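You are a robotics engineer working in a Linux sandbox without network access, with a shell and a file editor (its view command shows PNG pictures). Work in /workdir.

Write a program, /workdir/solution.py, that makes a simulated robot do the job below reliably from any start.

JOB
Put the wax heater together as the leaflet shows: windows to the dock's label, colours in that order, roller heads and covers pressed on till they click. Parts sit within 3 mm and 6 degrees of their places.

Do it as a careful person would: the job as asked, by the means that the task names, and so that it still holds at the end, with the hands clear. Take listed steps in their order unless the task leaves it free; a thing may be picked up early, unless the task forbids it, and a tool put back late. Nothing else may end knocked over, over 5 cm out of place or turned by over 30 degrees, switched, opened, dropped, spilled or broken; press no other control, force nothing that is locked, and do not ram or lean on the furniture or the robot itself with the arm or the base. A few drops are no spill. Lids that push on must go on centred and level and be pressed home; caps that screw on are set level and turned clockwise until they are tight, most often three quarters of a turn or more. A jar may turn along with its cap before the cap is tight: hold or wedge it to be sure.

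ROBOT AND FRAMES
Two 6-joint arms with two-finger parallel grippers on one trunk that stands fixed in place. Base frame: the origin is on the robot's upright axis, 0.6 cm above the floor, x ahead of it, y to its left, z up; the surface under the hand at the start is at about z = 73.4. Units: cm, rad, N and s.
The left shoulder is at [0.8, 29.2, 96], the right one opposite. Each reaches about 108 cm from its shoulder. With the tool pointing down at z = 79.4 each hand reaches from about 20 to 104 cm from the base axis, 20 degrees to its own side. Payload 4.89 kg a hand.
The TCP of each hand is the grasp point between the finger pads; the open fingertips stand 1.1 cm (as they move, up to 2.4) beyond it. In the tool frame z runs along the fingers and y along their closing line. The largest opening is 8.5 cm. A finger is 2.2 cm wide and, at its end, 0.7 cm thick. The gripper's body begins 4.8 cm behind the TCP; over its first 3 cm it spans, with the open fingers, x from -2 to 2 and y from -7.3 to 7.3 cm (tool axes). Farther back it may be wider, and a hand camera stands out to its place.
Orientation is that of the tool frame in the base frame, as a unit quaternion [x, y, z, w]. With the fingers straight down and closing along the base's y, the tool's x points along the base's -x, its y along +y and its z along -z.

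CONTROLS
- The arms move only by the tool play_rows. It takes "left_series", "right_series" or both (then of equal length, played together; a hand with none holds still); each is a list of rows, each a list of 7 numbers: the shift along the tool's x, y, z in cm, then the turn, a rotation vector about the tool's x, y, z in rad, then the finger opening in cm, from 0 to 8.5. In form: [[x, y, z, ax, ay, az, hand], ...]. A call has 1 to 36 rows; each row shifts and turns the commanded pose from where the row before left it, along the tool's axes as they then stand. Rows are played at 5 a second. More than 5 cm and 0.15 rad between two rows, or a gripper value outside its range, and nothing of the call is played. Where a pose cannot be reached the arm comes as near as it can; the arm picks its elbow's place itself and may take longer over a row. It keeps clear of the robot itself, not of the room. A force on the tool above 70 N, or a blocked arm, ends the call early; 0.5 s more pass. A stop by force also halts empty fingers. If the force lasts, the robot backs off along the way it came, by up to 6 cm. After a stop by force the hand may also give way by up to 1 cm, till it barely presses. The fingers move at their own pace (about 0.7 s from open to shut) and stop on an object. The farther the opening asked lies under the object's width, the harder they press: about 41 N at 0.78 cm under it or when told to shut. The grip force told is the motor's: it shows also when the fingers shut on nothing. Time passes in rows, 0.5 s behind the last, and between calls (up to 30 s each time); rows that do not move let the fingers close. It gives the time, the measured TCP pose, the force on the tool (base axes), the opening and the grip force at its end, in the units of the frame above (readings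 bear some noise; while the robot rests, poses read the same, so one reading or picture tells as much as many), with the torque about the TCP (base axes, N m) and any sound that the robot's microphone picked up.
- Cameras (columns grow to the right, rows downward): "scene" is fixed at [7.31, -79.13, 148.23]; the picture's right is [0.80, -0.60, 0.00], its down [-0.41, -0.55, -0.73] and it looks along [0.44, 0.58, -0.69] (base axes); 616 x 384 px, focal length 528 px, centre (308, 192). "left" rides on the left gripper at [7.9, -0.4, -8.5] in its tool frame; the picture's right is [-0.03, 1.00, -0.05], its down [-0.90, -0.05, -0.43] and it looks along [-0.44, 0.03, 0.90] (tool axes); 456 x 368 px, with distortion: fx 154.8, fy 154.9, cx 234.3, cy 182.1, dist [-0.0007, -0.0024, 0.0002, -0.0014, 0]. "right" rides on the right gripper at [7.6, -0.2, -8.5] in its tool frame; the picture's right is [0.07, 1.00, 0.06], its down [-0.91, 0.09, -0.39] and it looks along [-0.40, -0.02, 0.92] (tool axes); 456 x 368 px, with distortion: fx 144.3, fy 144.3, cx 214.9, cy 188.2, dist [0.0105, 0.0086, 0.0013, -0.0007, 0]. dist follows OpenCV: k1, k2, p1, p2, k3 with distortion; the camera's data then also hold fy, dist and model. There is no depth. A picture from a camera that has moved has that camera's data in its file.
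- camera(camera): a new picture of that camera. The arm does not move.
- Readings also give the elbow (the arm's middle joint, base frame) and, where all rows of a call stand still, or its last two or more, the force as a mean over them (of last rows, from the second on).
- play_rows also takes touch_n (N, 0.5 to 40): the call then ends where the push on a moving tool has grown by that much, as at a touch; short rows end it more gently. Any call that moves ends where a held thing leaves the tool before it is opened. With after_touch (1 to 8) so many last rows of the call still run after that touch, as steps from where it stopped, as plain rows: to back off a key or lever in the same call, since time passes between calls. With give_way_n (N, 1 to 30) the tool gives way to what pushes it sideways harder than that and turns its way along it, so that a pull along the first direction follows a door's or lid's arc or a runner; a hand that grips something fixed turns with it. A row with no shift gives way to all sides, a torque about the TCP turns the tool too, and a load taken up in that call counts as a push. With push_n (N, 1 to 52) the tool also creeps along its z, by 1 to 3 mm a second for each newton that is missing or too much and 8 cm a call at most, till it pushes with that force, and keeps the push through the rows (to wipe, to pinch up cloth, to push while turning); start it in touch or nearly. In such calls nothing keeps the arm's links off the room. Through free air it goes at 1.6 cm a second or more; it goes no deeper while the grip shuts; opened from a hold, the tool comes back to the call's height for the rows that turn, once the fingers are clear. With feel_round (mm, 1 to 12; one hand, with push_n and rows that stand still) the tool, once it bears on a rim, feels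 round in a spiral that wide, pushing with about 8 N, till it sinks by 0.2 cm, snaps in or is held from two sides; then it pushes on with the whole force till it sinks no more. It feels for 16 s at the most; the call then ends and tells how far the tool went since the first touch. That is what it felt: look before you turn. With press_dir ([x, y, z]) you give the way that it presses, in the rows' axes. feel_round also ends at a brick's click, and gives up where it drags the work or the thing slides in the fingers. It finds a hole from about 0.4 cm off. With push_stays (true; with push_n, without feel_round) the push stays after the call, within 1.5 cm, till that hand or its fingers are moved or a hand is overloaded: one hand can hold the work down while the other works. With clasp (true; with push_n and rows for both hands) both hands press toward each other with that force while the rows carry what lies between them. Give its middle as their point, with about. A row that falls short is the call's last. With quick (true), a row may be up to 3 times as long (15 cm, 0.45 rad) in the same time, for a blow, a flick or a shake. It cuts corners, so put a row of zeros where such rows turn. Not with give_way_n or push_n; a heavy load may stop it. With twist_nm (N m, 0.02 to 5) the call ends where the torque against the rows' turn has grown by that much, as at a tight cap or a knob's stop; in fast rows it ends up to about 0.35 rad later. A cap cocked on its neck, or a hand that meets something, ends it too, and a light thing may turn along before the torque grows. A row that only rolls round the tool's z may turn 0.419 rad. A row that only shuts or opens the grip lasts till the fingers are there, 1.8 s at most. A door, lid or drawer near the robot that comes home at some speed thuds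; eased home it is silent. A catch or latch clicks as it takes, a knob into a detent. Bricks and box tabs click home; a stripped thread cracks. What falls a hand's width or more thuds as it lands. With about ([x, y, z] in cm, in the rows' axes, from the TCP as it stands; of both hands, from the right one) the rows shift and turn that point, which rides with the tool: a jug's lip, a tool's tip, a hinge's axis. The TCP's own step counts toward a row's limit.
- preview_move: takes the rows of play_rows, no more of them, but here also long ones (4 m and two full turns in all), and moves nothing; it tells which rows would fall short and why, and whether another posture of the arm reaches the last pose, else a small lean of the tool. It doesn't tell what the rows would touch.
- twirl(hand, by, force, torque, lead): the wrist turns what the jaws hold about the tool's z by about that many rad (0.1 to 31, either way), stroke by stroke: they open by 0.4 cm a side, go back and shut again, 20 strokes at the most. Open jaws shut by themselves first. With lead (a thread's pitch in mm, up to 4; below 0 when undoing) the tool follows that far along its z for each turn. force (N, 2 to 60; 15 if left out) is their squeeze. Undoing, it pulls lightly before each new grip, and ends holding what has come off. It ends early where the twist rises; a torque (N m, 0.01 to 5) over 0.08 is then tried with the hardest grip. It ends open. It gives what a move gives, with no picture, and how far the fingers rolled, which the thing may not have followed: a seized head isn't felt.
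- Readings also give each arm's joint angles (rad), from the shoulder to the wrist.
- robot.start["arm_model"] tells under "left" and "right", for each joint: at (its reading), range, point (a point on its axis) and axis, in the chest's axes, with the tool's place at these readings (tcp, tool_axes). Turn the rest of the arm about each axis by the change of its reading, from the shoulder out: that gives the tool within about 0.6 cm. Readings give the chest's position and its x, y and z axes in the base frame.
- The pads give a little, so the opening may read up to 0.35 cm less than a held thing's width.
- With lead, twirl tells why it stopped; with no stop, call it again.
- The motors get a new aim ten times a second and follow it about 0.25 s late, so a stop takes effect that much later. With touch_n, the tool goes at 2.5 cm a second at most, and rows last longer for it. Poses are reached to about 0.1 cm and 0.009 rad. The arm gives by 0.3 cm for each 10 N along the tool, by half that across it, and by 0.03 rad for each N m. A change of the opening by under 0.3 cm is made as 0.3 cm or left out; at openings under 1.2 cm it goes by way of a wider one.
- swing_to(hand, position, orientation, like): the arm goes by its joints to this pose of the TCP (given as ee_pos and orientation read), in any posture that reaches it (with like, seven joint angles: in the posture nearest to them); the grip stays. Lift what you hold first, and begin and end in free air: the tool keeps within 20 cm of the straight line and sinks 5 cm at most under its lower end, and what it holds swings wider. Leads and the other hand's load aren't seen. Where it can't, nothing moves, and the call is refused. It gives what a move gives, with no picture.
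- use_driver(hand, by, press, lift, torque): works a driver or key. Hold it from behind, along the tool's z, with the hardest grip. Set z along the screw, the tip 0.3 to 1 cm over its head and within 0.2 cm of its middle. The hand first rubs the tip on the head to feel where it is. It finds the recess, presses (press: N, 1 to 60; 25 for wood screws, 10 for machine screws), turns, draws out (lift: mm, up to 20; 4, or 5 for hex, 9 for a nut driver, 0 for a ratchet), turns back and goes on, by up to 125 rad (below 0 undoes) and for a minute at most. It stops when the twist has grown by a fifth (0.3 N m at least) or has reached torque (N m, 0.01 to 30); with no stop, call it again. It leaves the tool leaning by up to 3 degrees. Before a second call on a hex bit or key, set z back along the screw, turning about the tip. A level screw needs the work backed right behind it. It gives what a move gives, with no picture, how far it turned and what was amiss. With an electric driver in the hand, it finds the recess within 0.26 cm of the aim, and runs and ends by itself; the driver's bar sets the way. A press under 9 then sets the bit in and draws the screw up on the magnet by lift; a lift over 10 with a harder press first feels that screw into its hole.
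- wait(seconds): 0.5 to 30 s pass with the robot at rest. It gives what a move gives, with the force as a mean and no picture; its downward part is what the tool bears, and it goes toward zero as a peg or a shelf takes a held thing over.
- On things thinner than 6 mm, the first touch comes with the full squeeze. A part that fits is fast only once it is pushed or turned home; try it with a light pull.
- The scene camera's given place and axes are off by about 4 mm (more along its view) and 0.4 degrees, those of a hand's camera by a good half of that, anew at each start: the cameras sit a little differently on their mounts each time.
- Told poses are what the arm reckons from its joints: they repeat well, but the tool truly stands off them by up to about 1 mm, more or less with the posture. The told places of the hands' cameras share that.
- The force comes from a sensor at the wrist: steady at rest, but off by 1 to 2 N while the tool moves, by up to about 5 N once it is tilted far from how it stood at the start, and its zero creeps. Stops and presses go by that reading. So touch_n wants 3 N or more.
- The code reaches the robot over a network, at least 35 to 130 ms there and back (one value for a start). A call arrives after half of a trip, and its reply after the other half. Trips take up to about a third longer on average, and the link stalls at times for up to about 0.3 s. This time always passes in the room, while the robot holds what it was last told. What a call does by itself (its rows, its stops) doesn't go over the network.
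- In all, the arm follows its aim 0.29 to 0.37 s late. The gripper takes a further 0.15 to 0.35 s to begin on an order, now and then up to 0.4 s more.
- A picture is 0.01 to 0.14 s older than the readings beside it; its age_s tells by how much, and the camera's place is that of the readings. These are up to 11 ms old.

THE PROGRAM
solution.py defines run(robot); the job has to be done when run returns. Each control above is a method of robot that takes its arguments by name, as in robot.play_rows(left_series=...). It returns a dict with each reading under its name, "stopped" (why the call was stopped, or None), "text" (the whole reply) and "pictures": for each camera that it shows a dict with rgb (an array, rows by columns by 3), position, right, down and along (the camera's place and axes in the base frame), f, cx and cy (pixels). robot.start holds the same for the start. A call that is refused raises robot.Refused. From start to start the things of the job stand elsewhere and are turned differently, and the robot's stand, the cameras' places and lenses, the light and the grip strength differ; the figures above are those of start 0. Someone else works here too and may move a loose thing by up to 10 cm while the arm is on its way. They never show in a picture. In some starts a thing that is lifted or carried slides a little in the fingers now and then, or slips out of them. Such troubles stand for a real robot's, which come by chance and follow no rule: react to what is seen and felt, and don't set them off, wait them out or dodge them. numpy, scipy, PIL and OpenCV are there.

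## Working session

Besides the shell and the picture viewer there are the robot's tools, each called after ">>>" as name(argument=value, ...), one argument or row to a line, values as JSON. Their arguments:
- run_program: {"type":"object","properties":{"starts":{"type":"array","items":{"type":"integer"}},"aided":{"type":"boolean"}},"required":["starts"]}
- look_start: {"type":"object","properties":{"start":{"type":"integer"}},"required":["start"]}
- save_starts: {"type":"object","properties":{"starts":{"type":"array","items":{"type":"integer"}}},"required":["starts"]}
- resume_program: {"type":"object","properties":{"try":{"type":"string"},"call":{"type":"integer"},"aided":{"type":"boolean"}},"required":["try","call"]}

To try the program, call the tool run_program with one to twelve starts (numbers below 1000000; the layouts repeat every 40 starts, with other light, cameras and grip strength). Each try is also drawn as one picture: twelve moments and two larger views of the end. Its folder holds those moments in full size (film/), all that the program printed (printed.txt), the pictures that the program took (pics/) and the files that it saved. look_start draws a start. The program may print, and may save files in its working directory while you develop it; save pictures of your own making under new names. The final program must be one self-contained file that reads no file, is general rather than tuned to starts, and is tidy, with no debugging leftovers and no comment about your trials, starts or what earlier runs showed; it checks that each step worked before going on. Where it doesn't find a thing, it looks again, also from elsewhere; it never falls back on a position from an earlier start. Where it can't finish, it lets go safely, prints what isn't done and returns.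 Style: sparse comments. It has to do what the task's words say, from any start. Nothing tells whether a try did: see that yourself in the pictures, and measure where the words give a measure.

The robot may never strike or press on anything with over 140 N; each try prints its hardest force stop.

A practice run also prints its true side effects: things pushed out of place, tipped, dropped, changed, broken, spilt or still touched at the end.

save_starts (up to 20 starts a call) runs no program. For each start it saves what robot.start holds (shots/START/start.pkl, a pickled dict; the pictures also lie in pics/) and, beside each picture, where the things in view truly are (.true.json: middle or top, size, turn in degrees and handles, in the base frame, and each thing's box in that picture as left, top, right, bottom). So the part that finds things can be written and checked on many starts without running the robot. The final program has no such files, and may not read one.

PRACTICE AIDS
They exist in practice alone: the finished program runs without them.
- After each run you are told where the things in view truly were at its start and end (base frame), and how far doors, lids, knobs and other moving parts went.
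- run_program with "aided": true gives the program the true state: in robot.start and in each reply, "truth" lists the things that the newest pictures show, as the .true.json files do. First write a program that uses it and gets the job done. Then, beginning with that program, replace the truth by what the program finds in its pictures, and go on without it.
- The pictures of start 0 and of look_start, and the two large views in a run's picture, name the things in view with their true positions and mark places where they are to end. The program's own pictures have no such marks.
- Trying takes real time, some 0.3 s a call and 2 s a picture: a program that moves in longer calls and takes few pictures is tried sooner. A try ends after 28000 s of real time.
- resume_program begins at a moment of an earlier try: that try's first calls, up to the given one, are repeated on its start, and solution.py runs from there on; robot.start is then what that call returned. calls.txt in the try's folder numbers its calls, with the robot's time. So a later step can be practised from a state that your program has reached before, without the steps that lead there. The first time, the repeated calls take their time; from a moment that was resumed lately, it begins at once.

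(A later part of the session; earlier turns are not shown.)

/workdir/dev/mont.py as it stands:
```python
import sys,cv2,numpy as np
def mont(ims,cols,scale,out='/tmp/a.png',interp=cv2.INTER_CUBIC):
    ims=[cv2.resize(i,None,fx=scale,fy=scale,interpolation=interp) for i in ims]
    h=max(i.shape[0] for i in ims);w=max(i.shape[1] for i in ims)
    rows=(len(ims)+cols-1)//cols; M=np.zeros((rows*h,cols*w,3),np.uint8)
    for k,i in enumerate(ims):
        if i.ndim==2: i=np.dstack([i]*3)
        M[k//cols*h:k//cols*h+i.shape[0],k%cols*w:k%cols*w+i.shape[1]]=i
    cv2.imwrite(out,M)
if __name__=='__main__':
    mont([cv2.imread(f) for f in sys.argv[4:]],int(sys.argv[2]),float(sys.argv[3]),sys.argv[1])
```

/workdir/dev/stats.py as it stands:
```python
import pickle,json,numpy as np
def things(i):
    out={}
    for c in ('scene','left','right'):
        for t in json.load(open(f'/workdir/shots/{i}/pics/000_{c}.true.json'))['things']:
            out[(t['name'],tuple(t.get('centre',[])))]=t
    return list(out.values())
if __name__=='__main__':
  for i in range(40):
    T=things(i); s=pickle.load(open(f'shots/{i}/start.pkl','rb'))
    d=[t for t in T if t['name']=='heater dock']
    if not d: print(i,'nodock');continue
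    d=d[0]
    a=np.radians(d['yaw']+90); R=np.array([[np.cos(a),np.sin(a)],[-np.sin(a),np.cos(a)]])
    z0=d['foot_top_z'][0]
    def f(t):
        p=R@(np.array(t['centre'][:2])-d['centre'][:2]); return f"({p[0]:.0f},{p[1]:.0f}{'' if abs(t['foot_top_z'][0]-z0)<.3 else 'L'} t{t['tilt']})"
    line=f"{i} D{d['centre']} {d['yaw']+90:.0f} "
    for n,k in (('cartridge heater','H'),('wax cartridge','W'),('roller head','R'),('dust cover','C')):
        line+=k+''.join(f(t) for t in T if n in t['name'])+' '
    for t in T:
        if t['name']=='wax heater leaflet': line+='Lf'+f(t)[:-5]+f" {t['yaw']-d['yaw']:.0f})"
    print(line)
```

View /tmp/a.png

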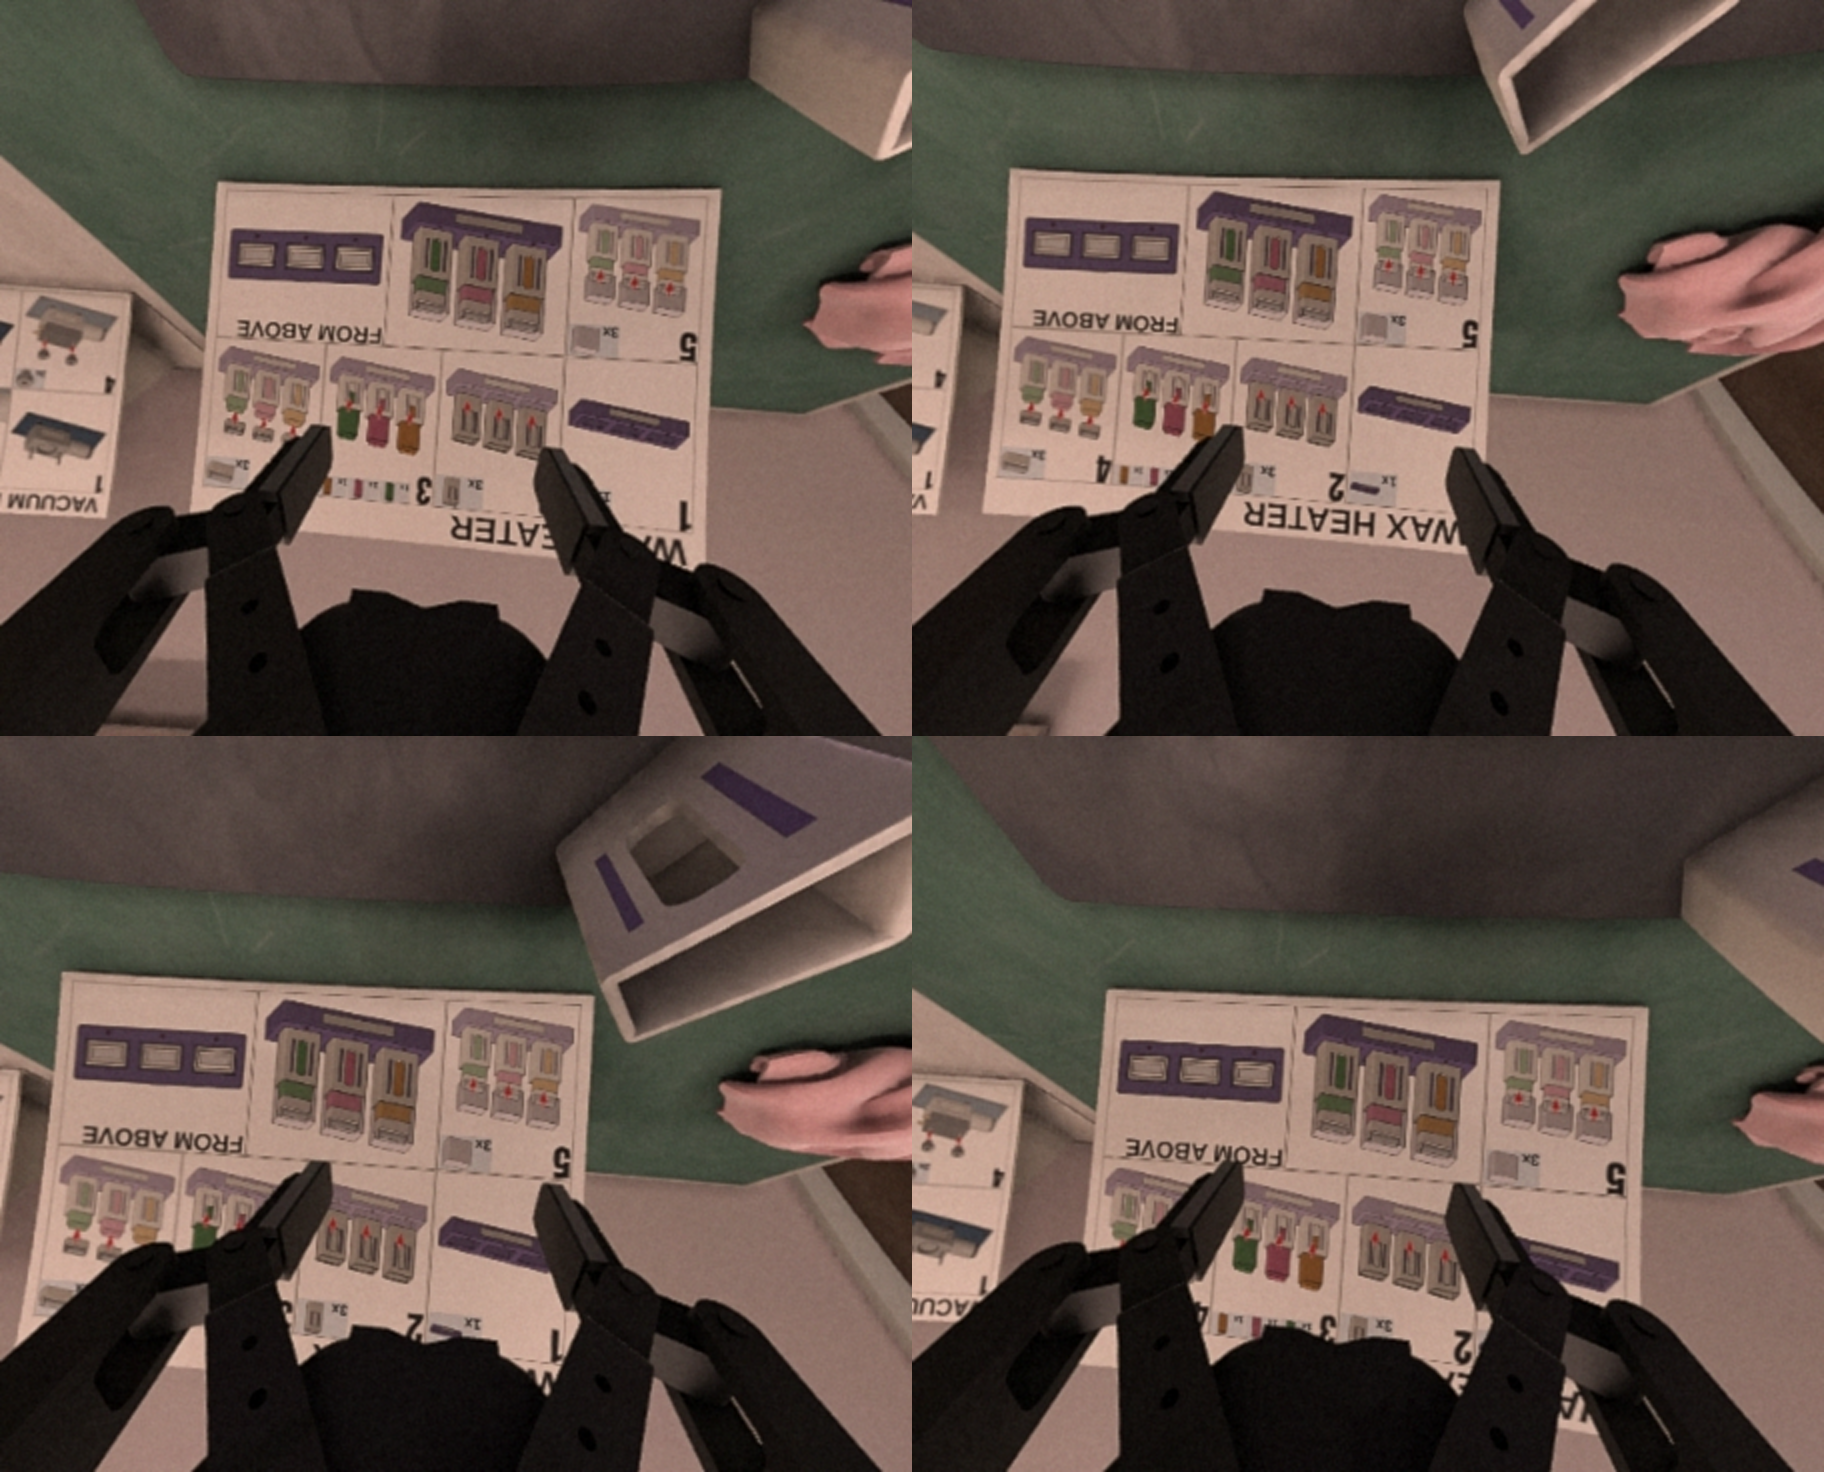

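View /tmp/b.png

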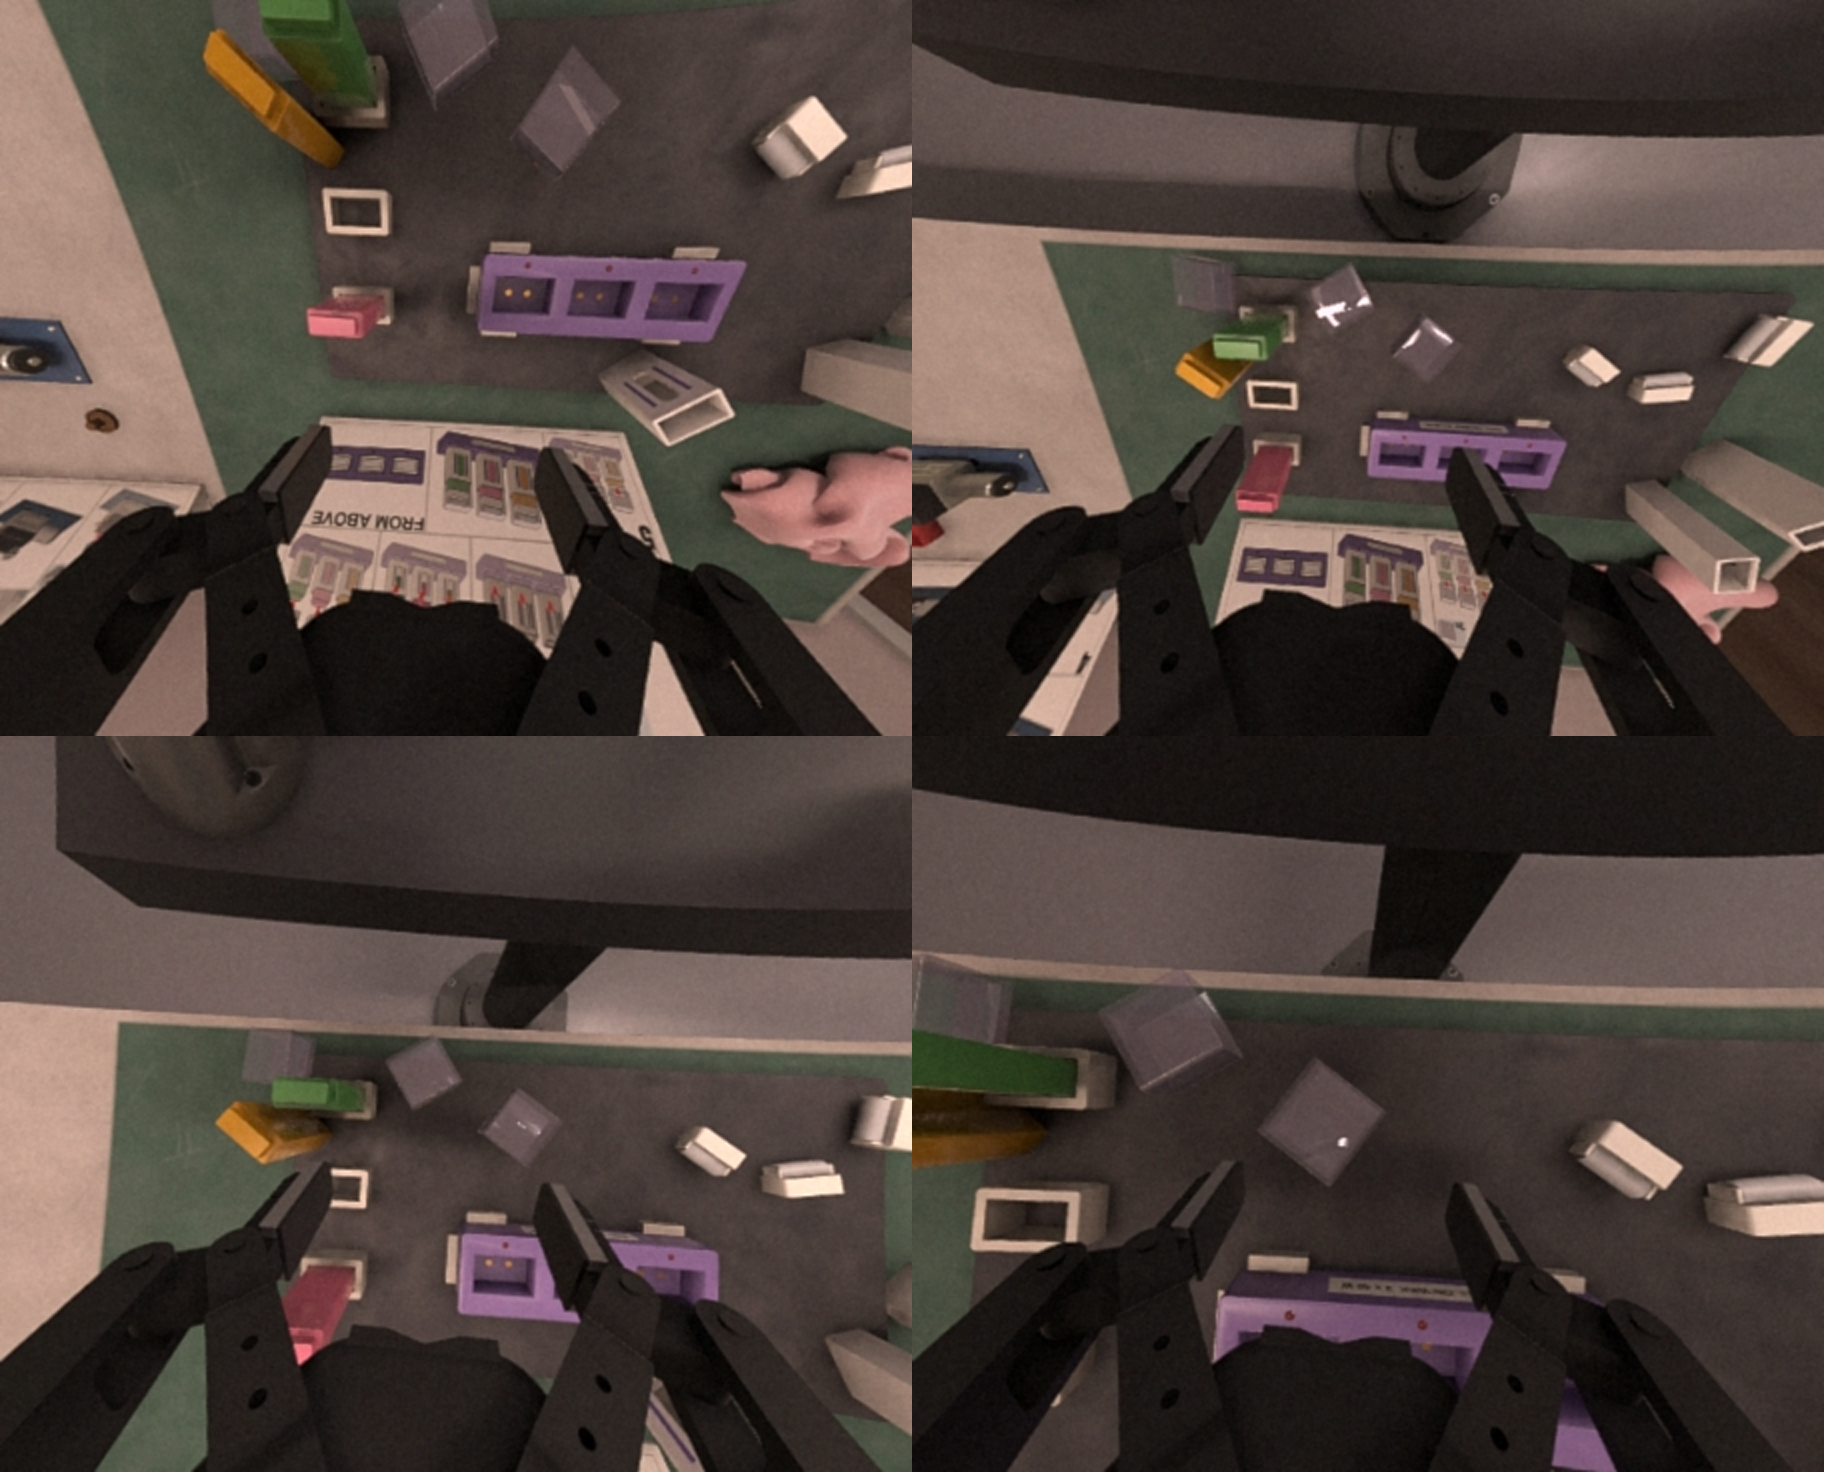

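View /tmp/c.png

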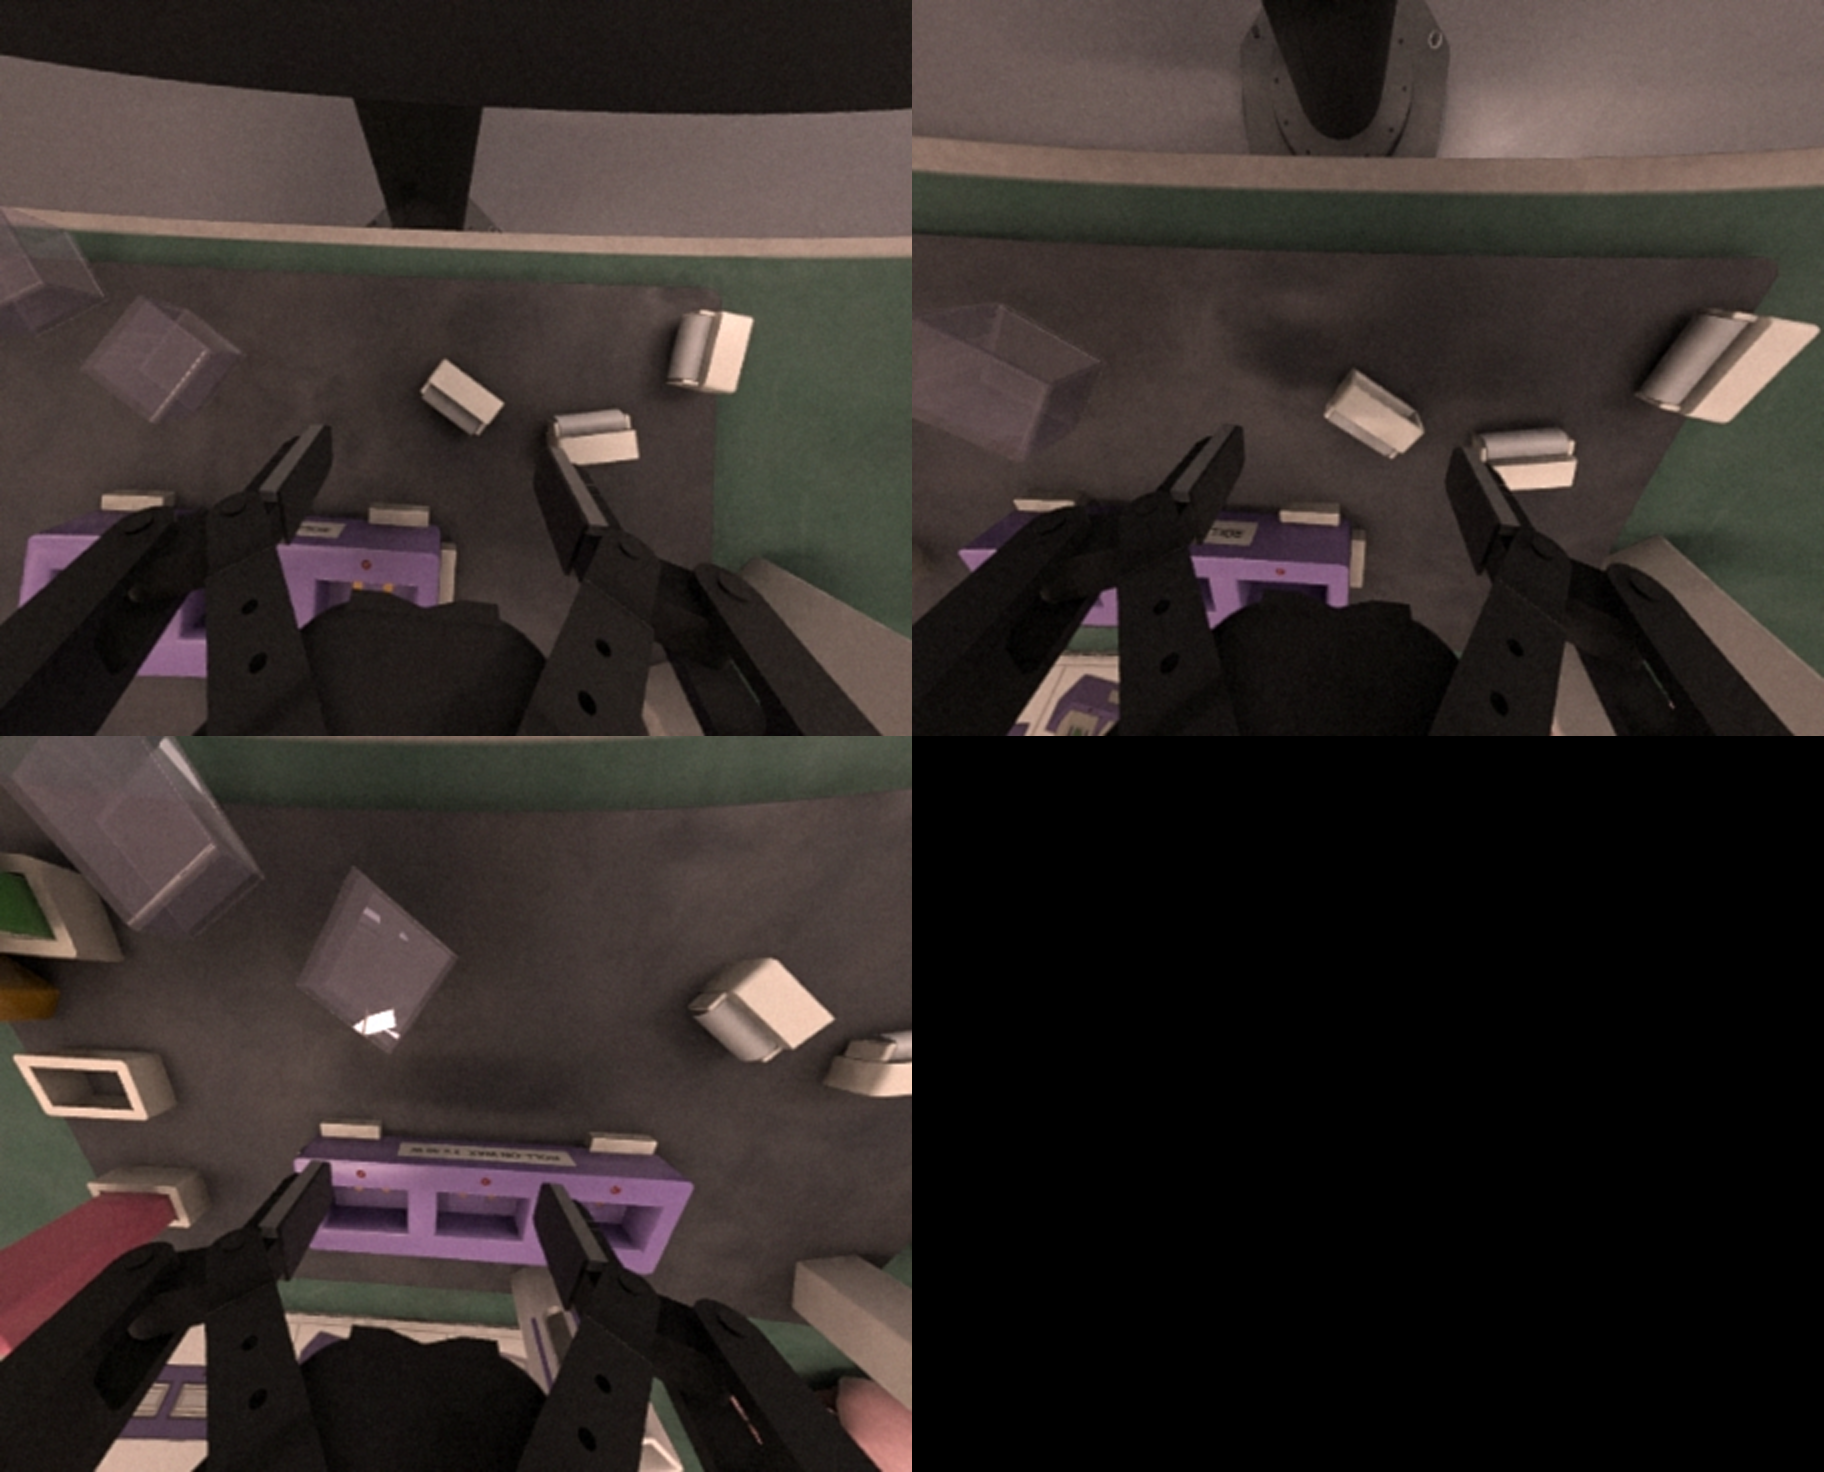

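```bash
cd /workdir; cat > dev/leaf.py <<'E'
import sys;sys.path.insert(0,'dev')
import pickle,numpy as np,cv2
from stats import things
from mont import mont
ims=[]
for i in range(40):
    s=pickle.load(open(f'shots/{i}/start.pkl','rb'));p=s['pictures']['scene'];T=things(i)
    b=[t for t in T if t['name']=='black job board'][0]
    L=[t for t in T if t['name']=='wax heater leaflet']
    a=np.radians(b['yaw']+90)
    if L: c=np.array(L[0]['centre']); a=np.radians(L[0]['yaw']+90)
    else: c=np.array(b['centre'])+[32.5*np.cos(a)+5*np.sin(a),32.5*np.sin(a)-5*np.cos(a),11.6]
    ex=np.array([np.cos(a),np.sin(a),0]);ey=np.array([-np.sin(a),np.cos(a),0]);up=ex*np.sin(.45)+np.array([0,0,np.cos(.45)])
    u,v=np.meshgrid(np.linspace(25,-25,230),np.linspace(17,-17,156))
    P=c-3*ex+u[...,None]*ey+v[...,None]*up-p['position']
    z=P@p['along'];x=P@p['right']/z*p['f']+p['cx'];y=P@p['down']/z*p['f']+p['cy']
    im=cv2.remap(p['rgb'][...,::-1].copy(),x.astype('f4'),y.astype('f4'),cv2.INTER_CUBIC);cv2.putText(im,str(i),(2,14),0,.5,(0,255,255));ims.append(im)
mont(ims,8,1)
E
python3 dev/leaf.py; python3 dev/mont.py /tmp/b.png 3 1 shots/{12,14,19,24,26,31,36,38,39}/pics/000_scene.png
```

```text
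Traceback (most recent call last):
  File "/workdir/dev/leaf.py", line 8, in <module>
    b=[t for t in T if t['name']=='black job board'][0]
      ~~~~~~~~~~~~~~~~~~~~~~~~~~~~~~~~~~~~~~~~~~~~~~^^^
IndexError: list index out of range
```

View /tmp/a.png

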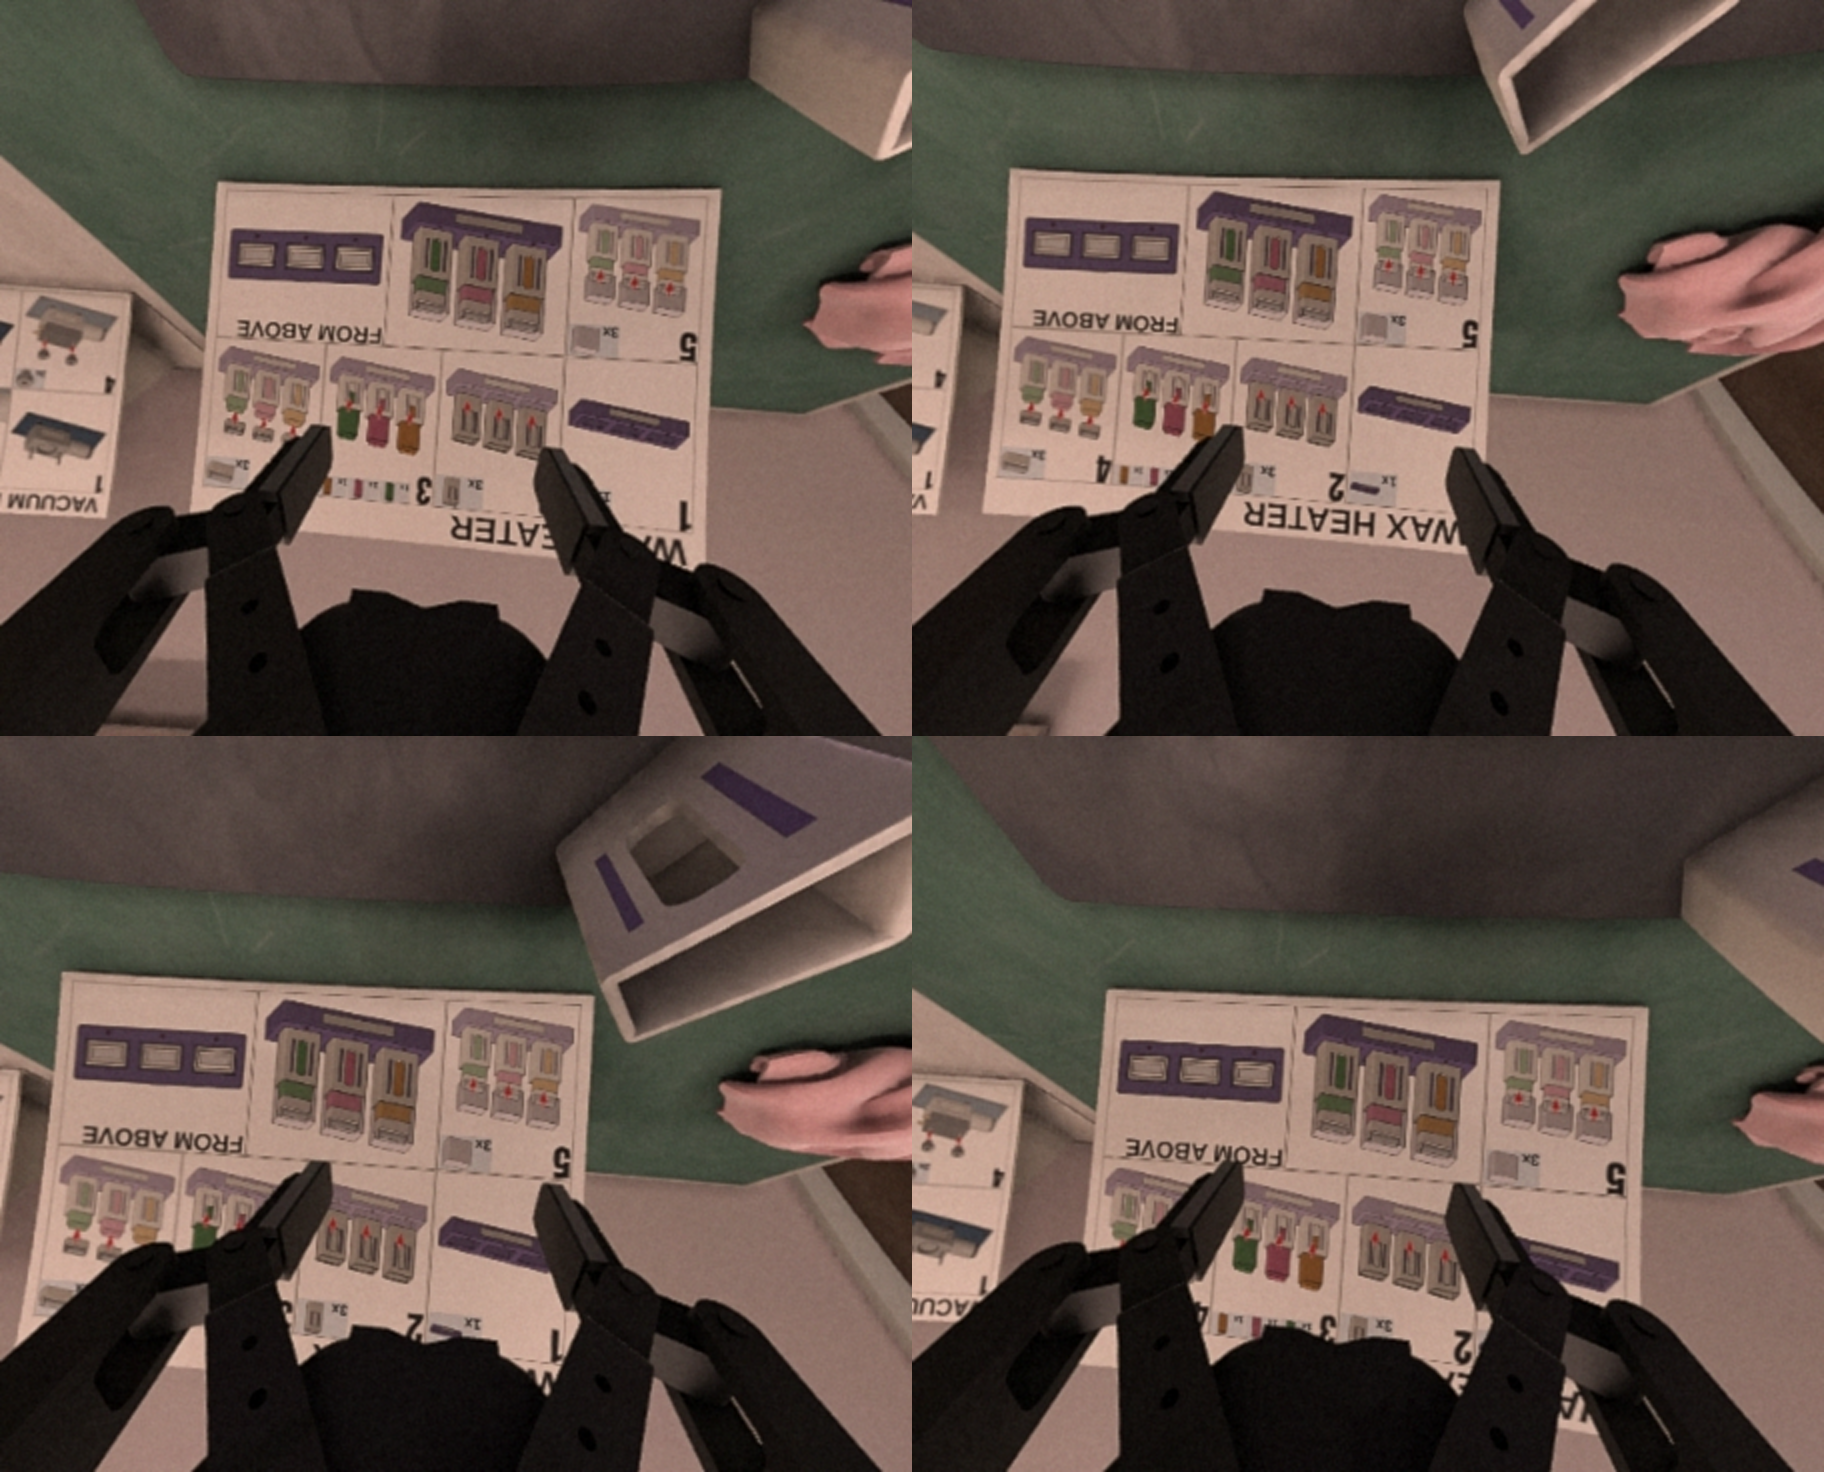

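View /tmp/b.png

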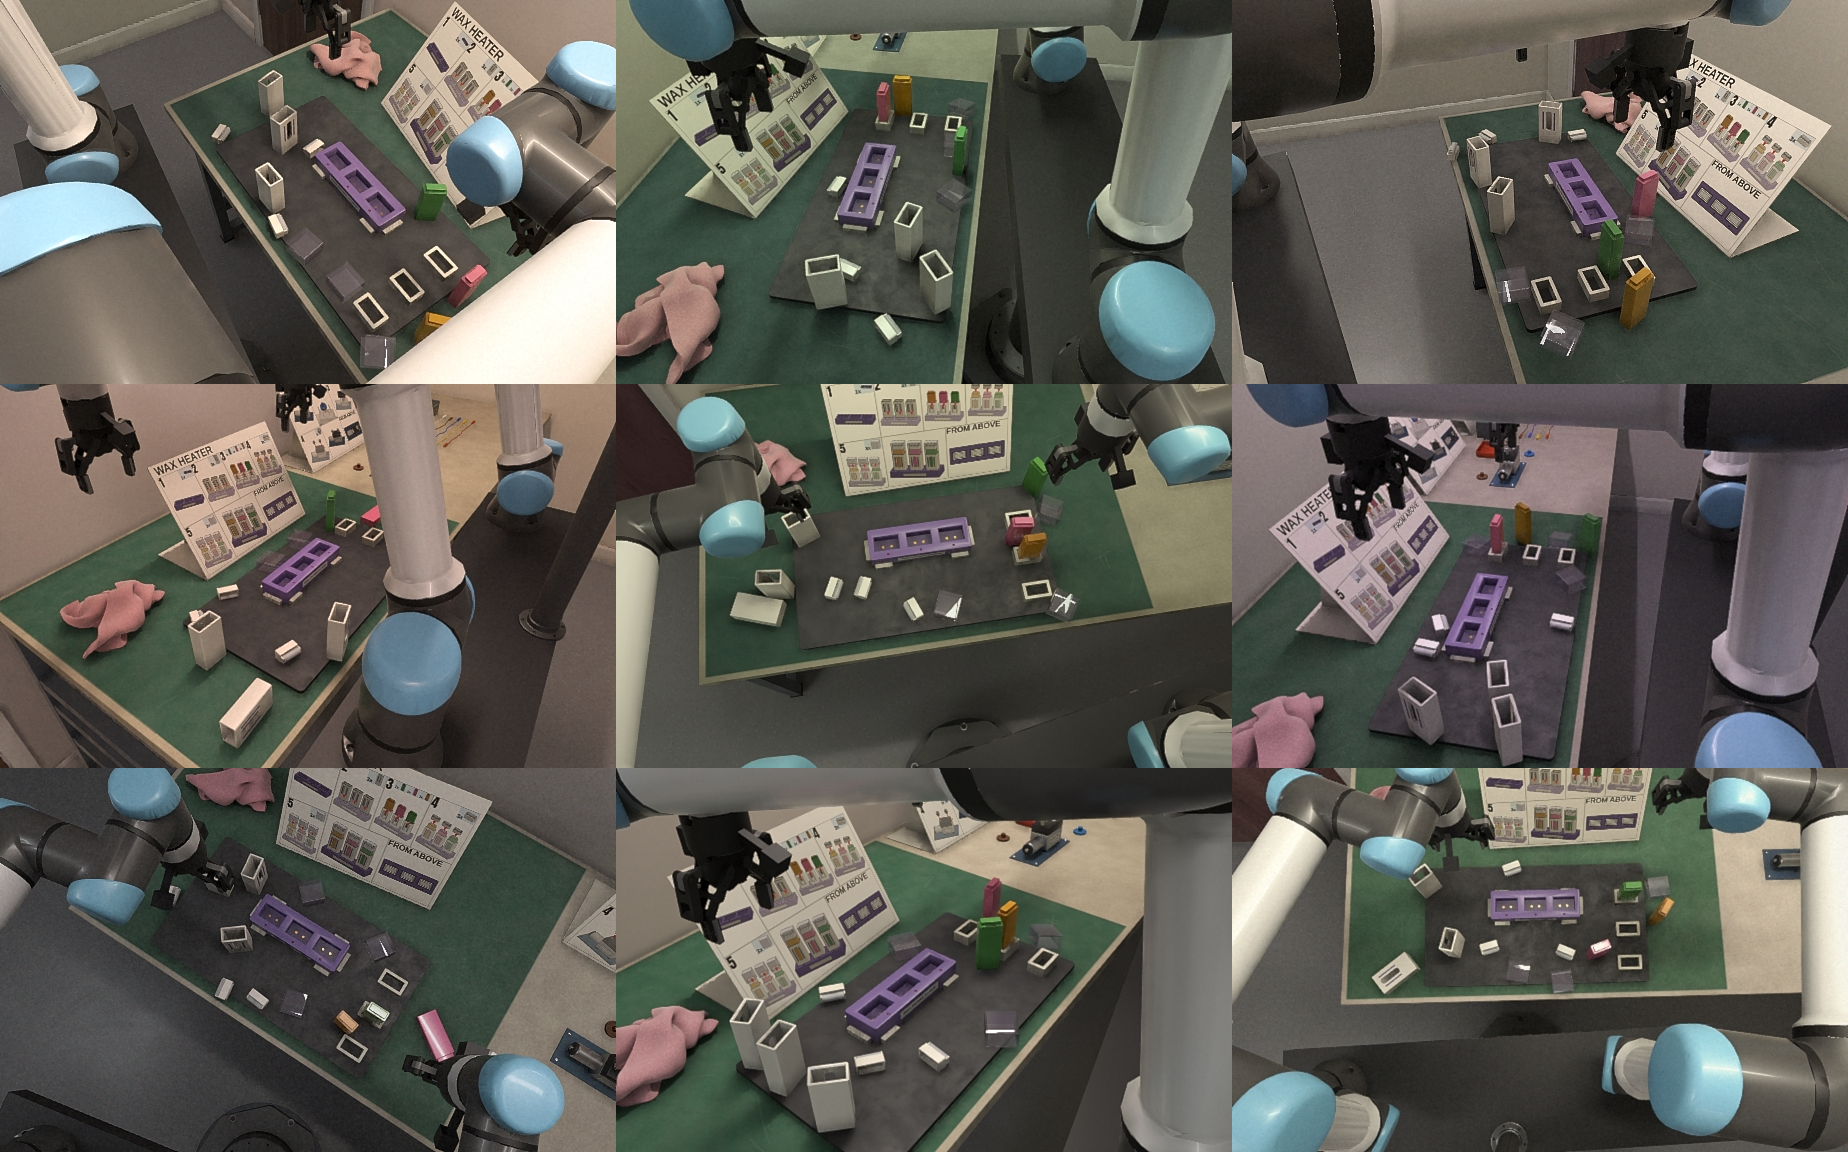

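```bash
cd /workdir; sed -i "s/    b=\[t for t in T if t\['name'\]=='black job board'\]\[0\]/    b=[t for t in T if t['name']=='black job board']\n    if not b: print(i,T); ims.append(cv2.resize(p['rgb'][...,::-1],(230,156))); continue\n    b=b[0]/" dev/leaf.py; python3 dev/leaf.py | cut -c1-600; python3 - <<'E'
import os
for gl in ('osmesa','egl'):
    os.system(f"MUJOCO_GL={gl} python3 -c \"import mujoco;print(mujoco.__version__);m=mujoco.MjModel.from_xml_string('<mujoco/>');r=mujoco.Renderer(m);print('ok')\" 2>&1 | tail -n 1")
E
lscpu | grep -E "Model name|Flags" | cut -c1-1500
```

```text
7 [{'name': 'cartridge heater', 'centre': [52.7, 27.2, 81.2], 'size': [5.6, 3.4, 10.6], 'yaw': 142.0, 'tilt': 0, 'foot_top_z': [75.9, 86.5], 'box': [449, 57, 463, 63]}, {'name': 'yellow wax cartridge', 'centre': [67.2, -33.3, 80.3], 'size': [4.7, 2.3, 11.2], 'yaw': -94.0, 'tilt': 0, 'foot_top_z': [74.7, 85.9], 'box': [177, 156, 199, 182]}, {'name': 'cartridge heater', 'centre': [53.0, 20.4, 81.2], 'size': [5.6, 3.4, 10.6], 'yaw': -7.0, 'tilt': 0, 'foot_top_z': [75.9, 86.5], 'box': [393, 61, 462, 102]}, {'name': 'pink wax cartridge', 'centre': [78.0, -35.9, 75.8], 'size': [4.7, 2.3, 11.2], 'yaw
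10 [{'name': 'cartridge heater', 'centre': [85.6, 21.6, 81.0], 'size': [5.6, 3.4, 10.6], 'yaw': 154.0, 'tilt': 0, 'foot_top_z': [75.7, 86.3], 'box': [392, 238, 451, 292]}, {'name': 'yellow wax cartridge', 'centre': [82.6, -11.7, 81.3], 'size': [4.7, 2.3, 11.2], 'yaw': -85.0, 'tilt': 0, 'foot_top_z': [75.7, 86.9], 'box': [270, 224, 298, 268]}, {'name': 'cartridge heater', 'centre': [69.4, 13.2, 81.0], 'size': [5.6, 3.4, 10.6], 'yaw': 16.0, 'tilt': 0, 'foot_top_z': [75.7, 86.3], 'box': [390, 181, 453, 236]}, {'name': 'pink wax cartridge', 'centre': [79.2, -21.9, 81.3], 'size': [4.7, 2.3, 11.2], 
24 [{'name': 'cartridge heater', 'centre': [25.2, 24.4, 79.5], 'size': [5.6, 3.4, 10.6], 'yaw': -74.0, 'tilt': 0, 'foot_top_z': [74.2, 84.8]}, {'name': 'cartridge heater', 'centre': [30.4, 47.0, 75.8], 'size': [5.6, 3.4, 10.6], 'yaw': 92.0, 'tilt': 90, 'foot_top_z': [73.0, 78.6]}, {'name': 'pink wax cartridge', 'centre': [43.2, -31.5, 74.2], 'size': [4.7, 2.3, 11.2], 'yaw': -6.0, 'tilt': 90, 'foot_top_z': [73.0, 75.3]}, {'name': 'cartridge heater', 'centre': [46.2, 39.7, 78.3], 'size': [5.6, 3.4, 10.6], 'yaw': 86.0, 'tilt': 0, 'foot_top_z': [73.0, 83.6]}, {'name': 'green wax cartridge', 'centr
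AttributeError: 'NoneType' object has no attribute 'glGetError'
AttributeError: 'NoneType' object has no attribute 'eglQueryString'bash: lscpu: command not found
```

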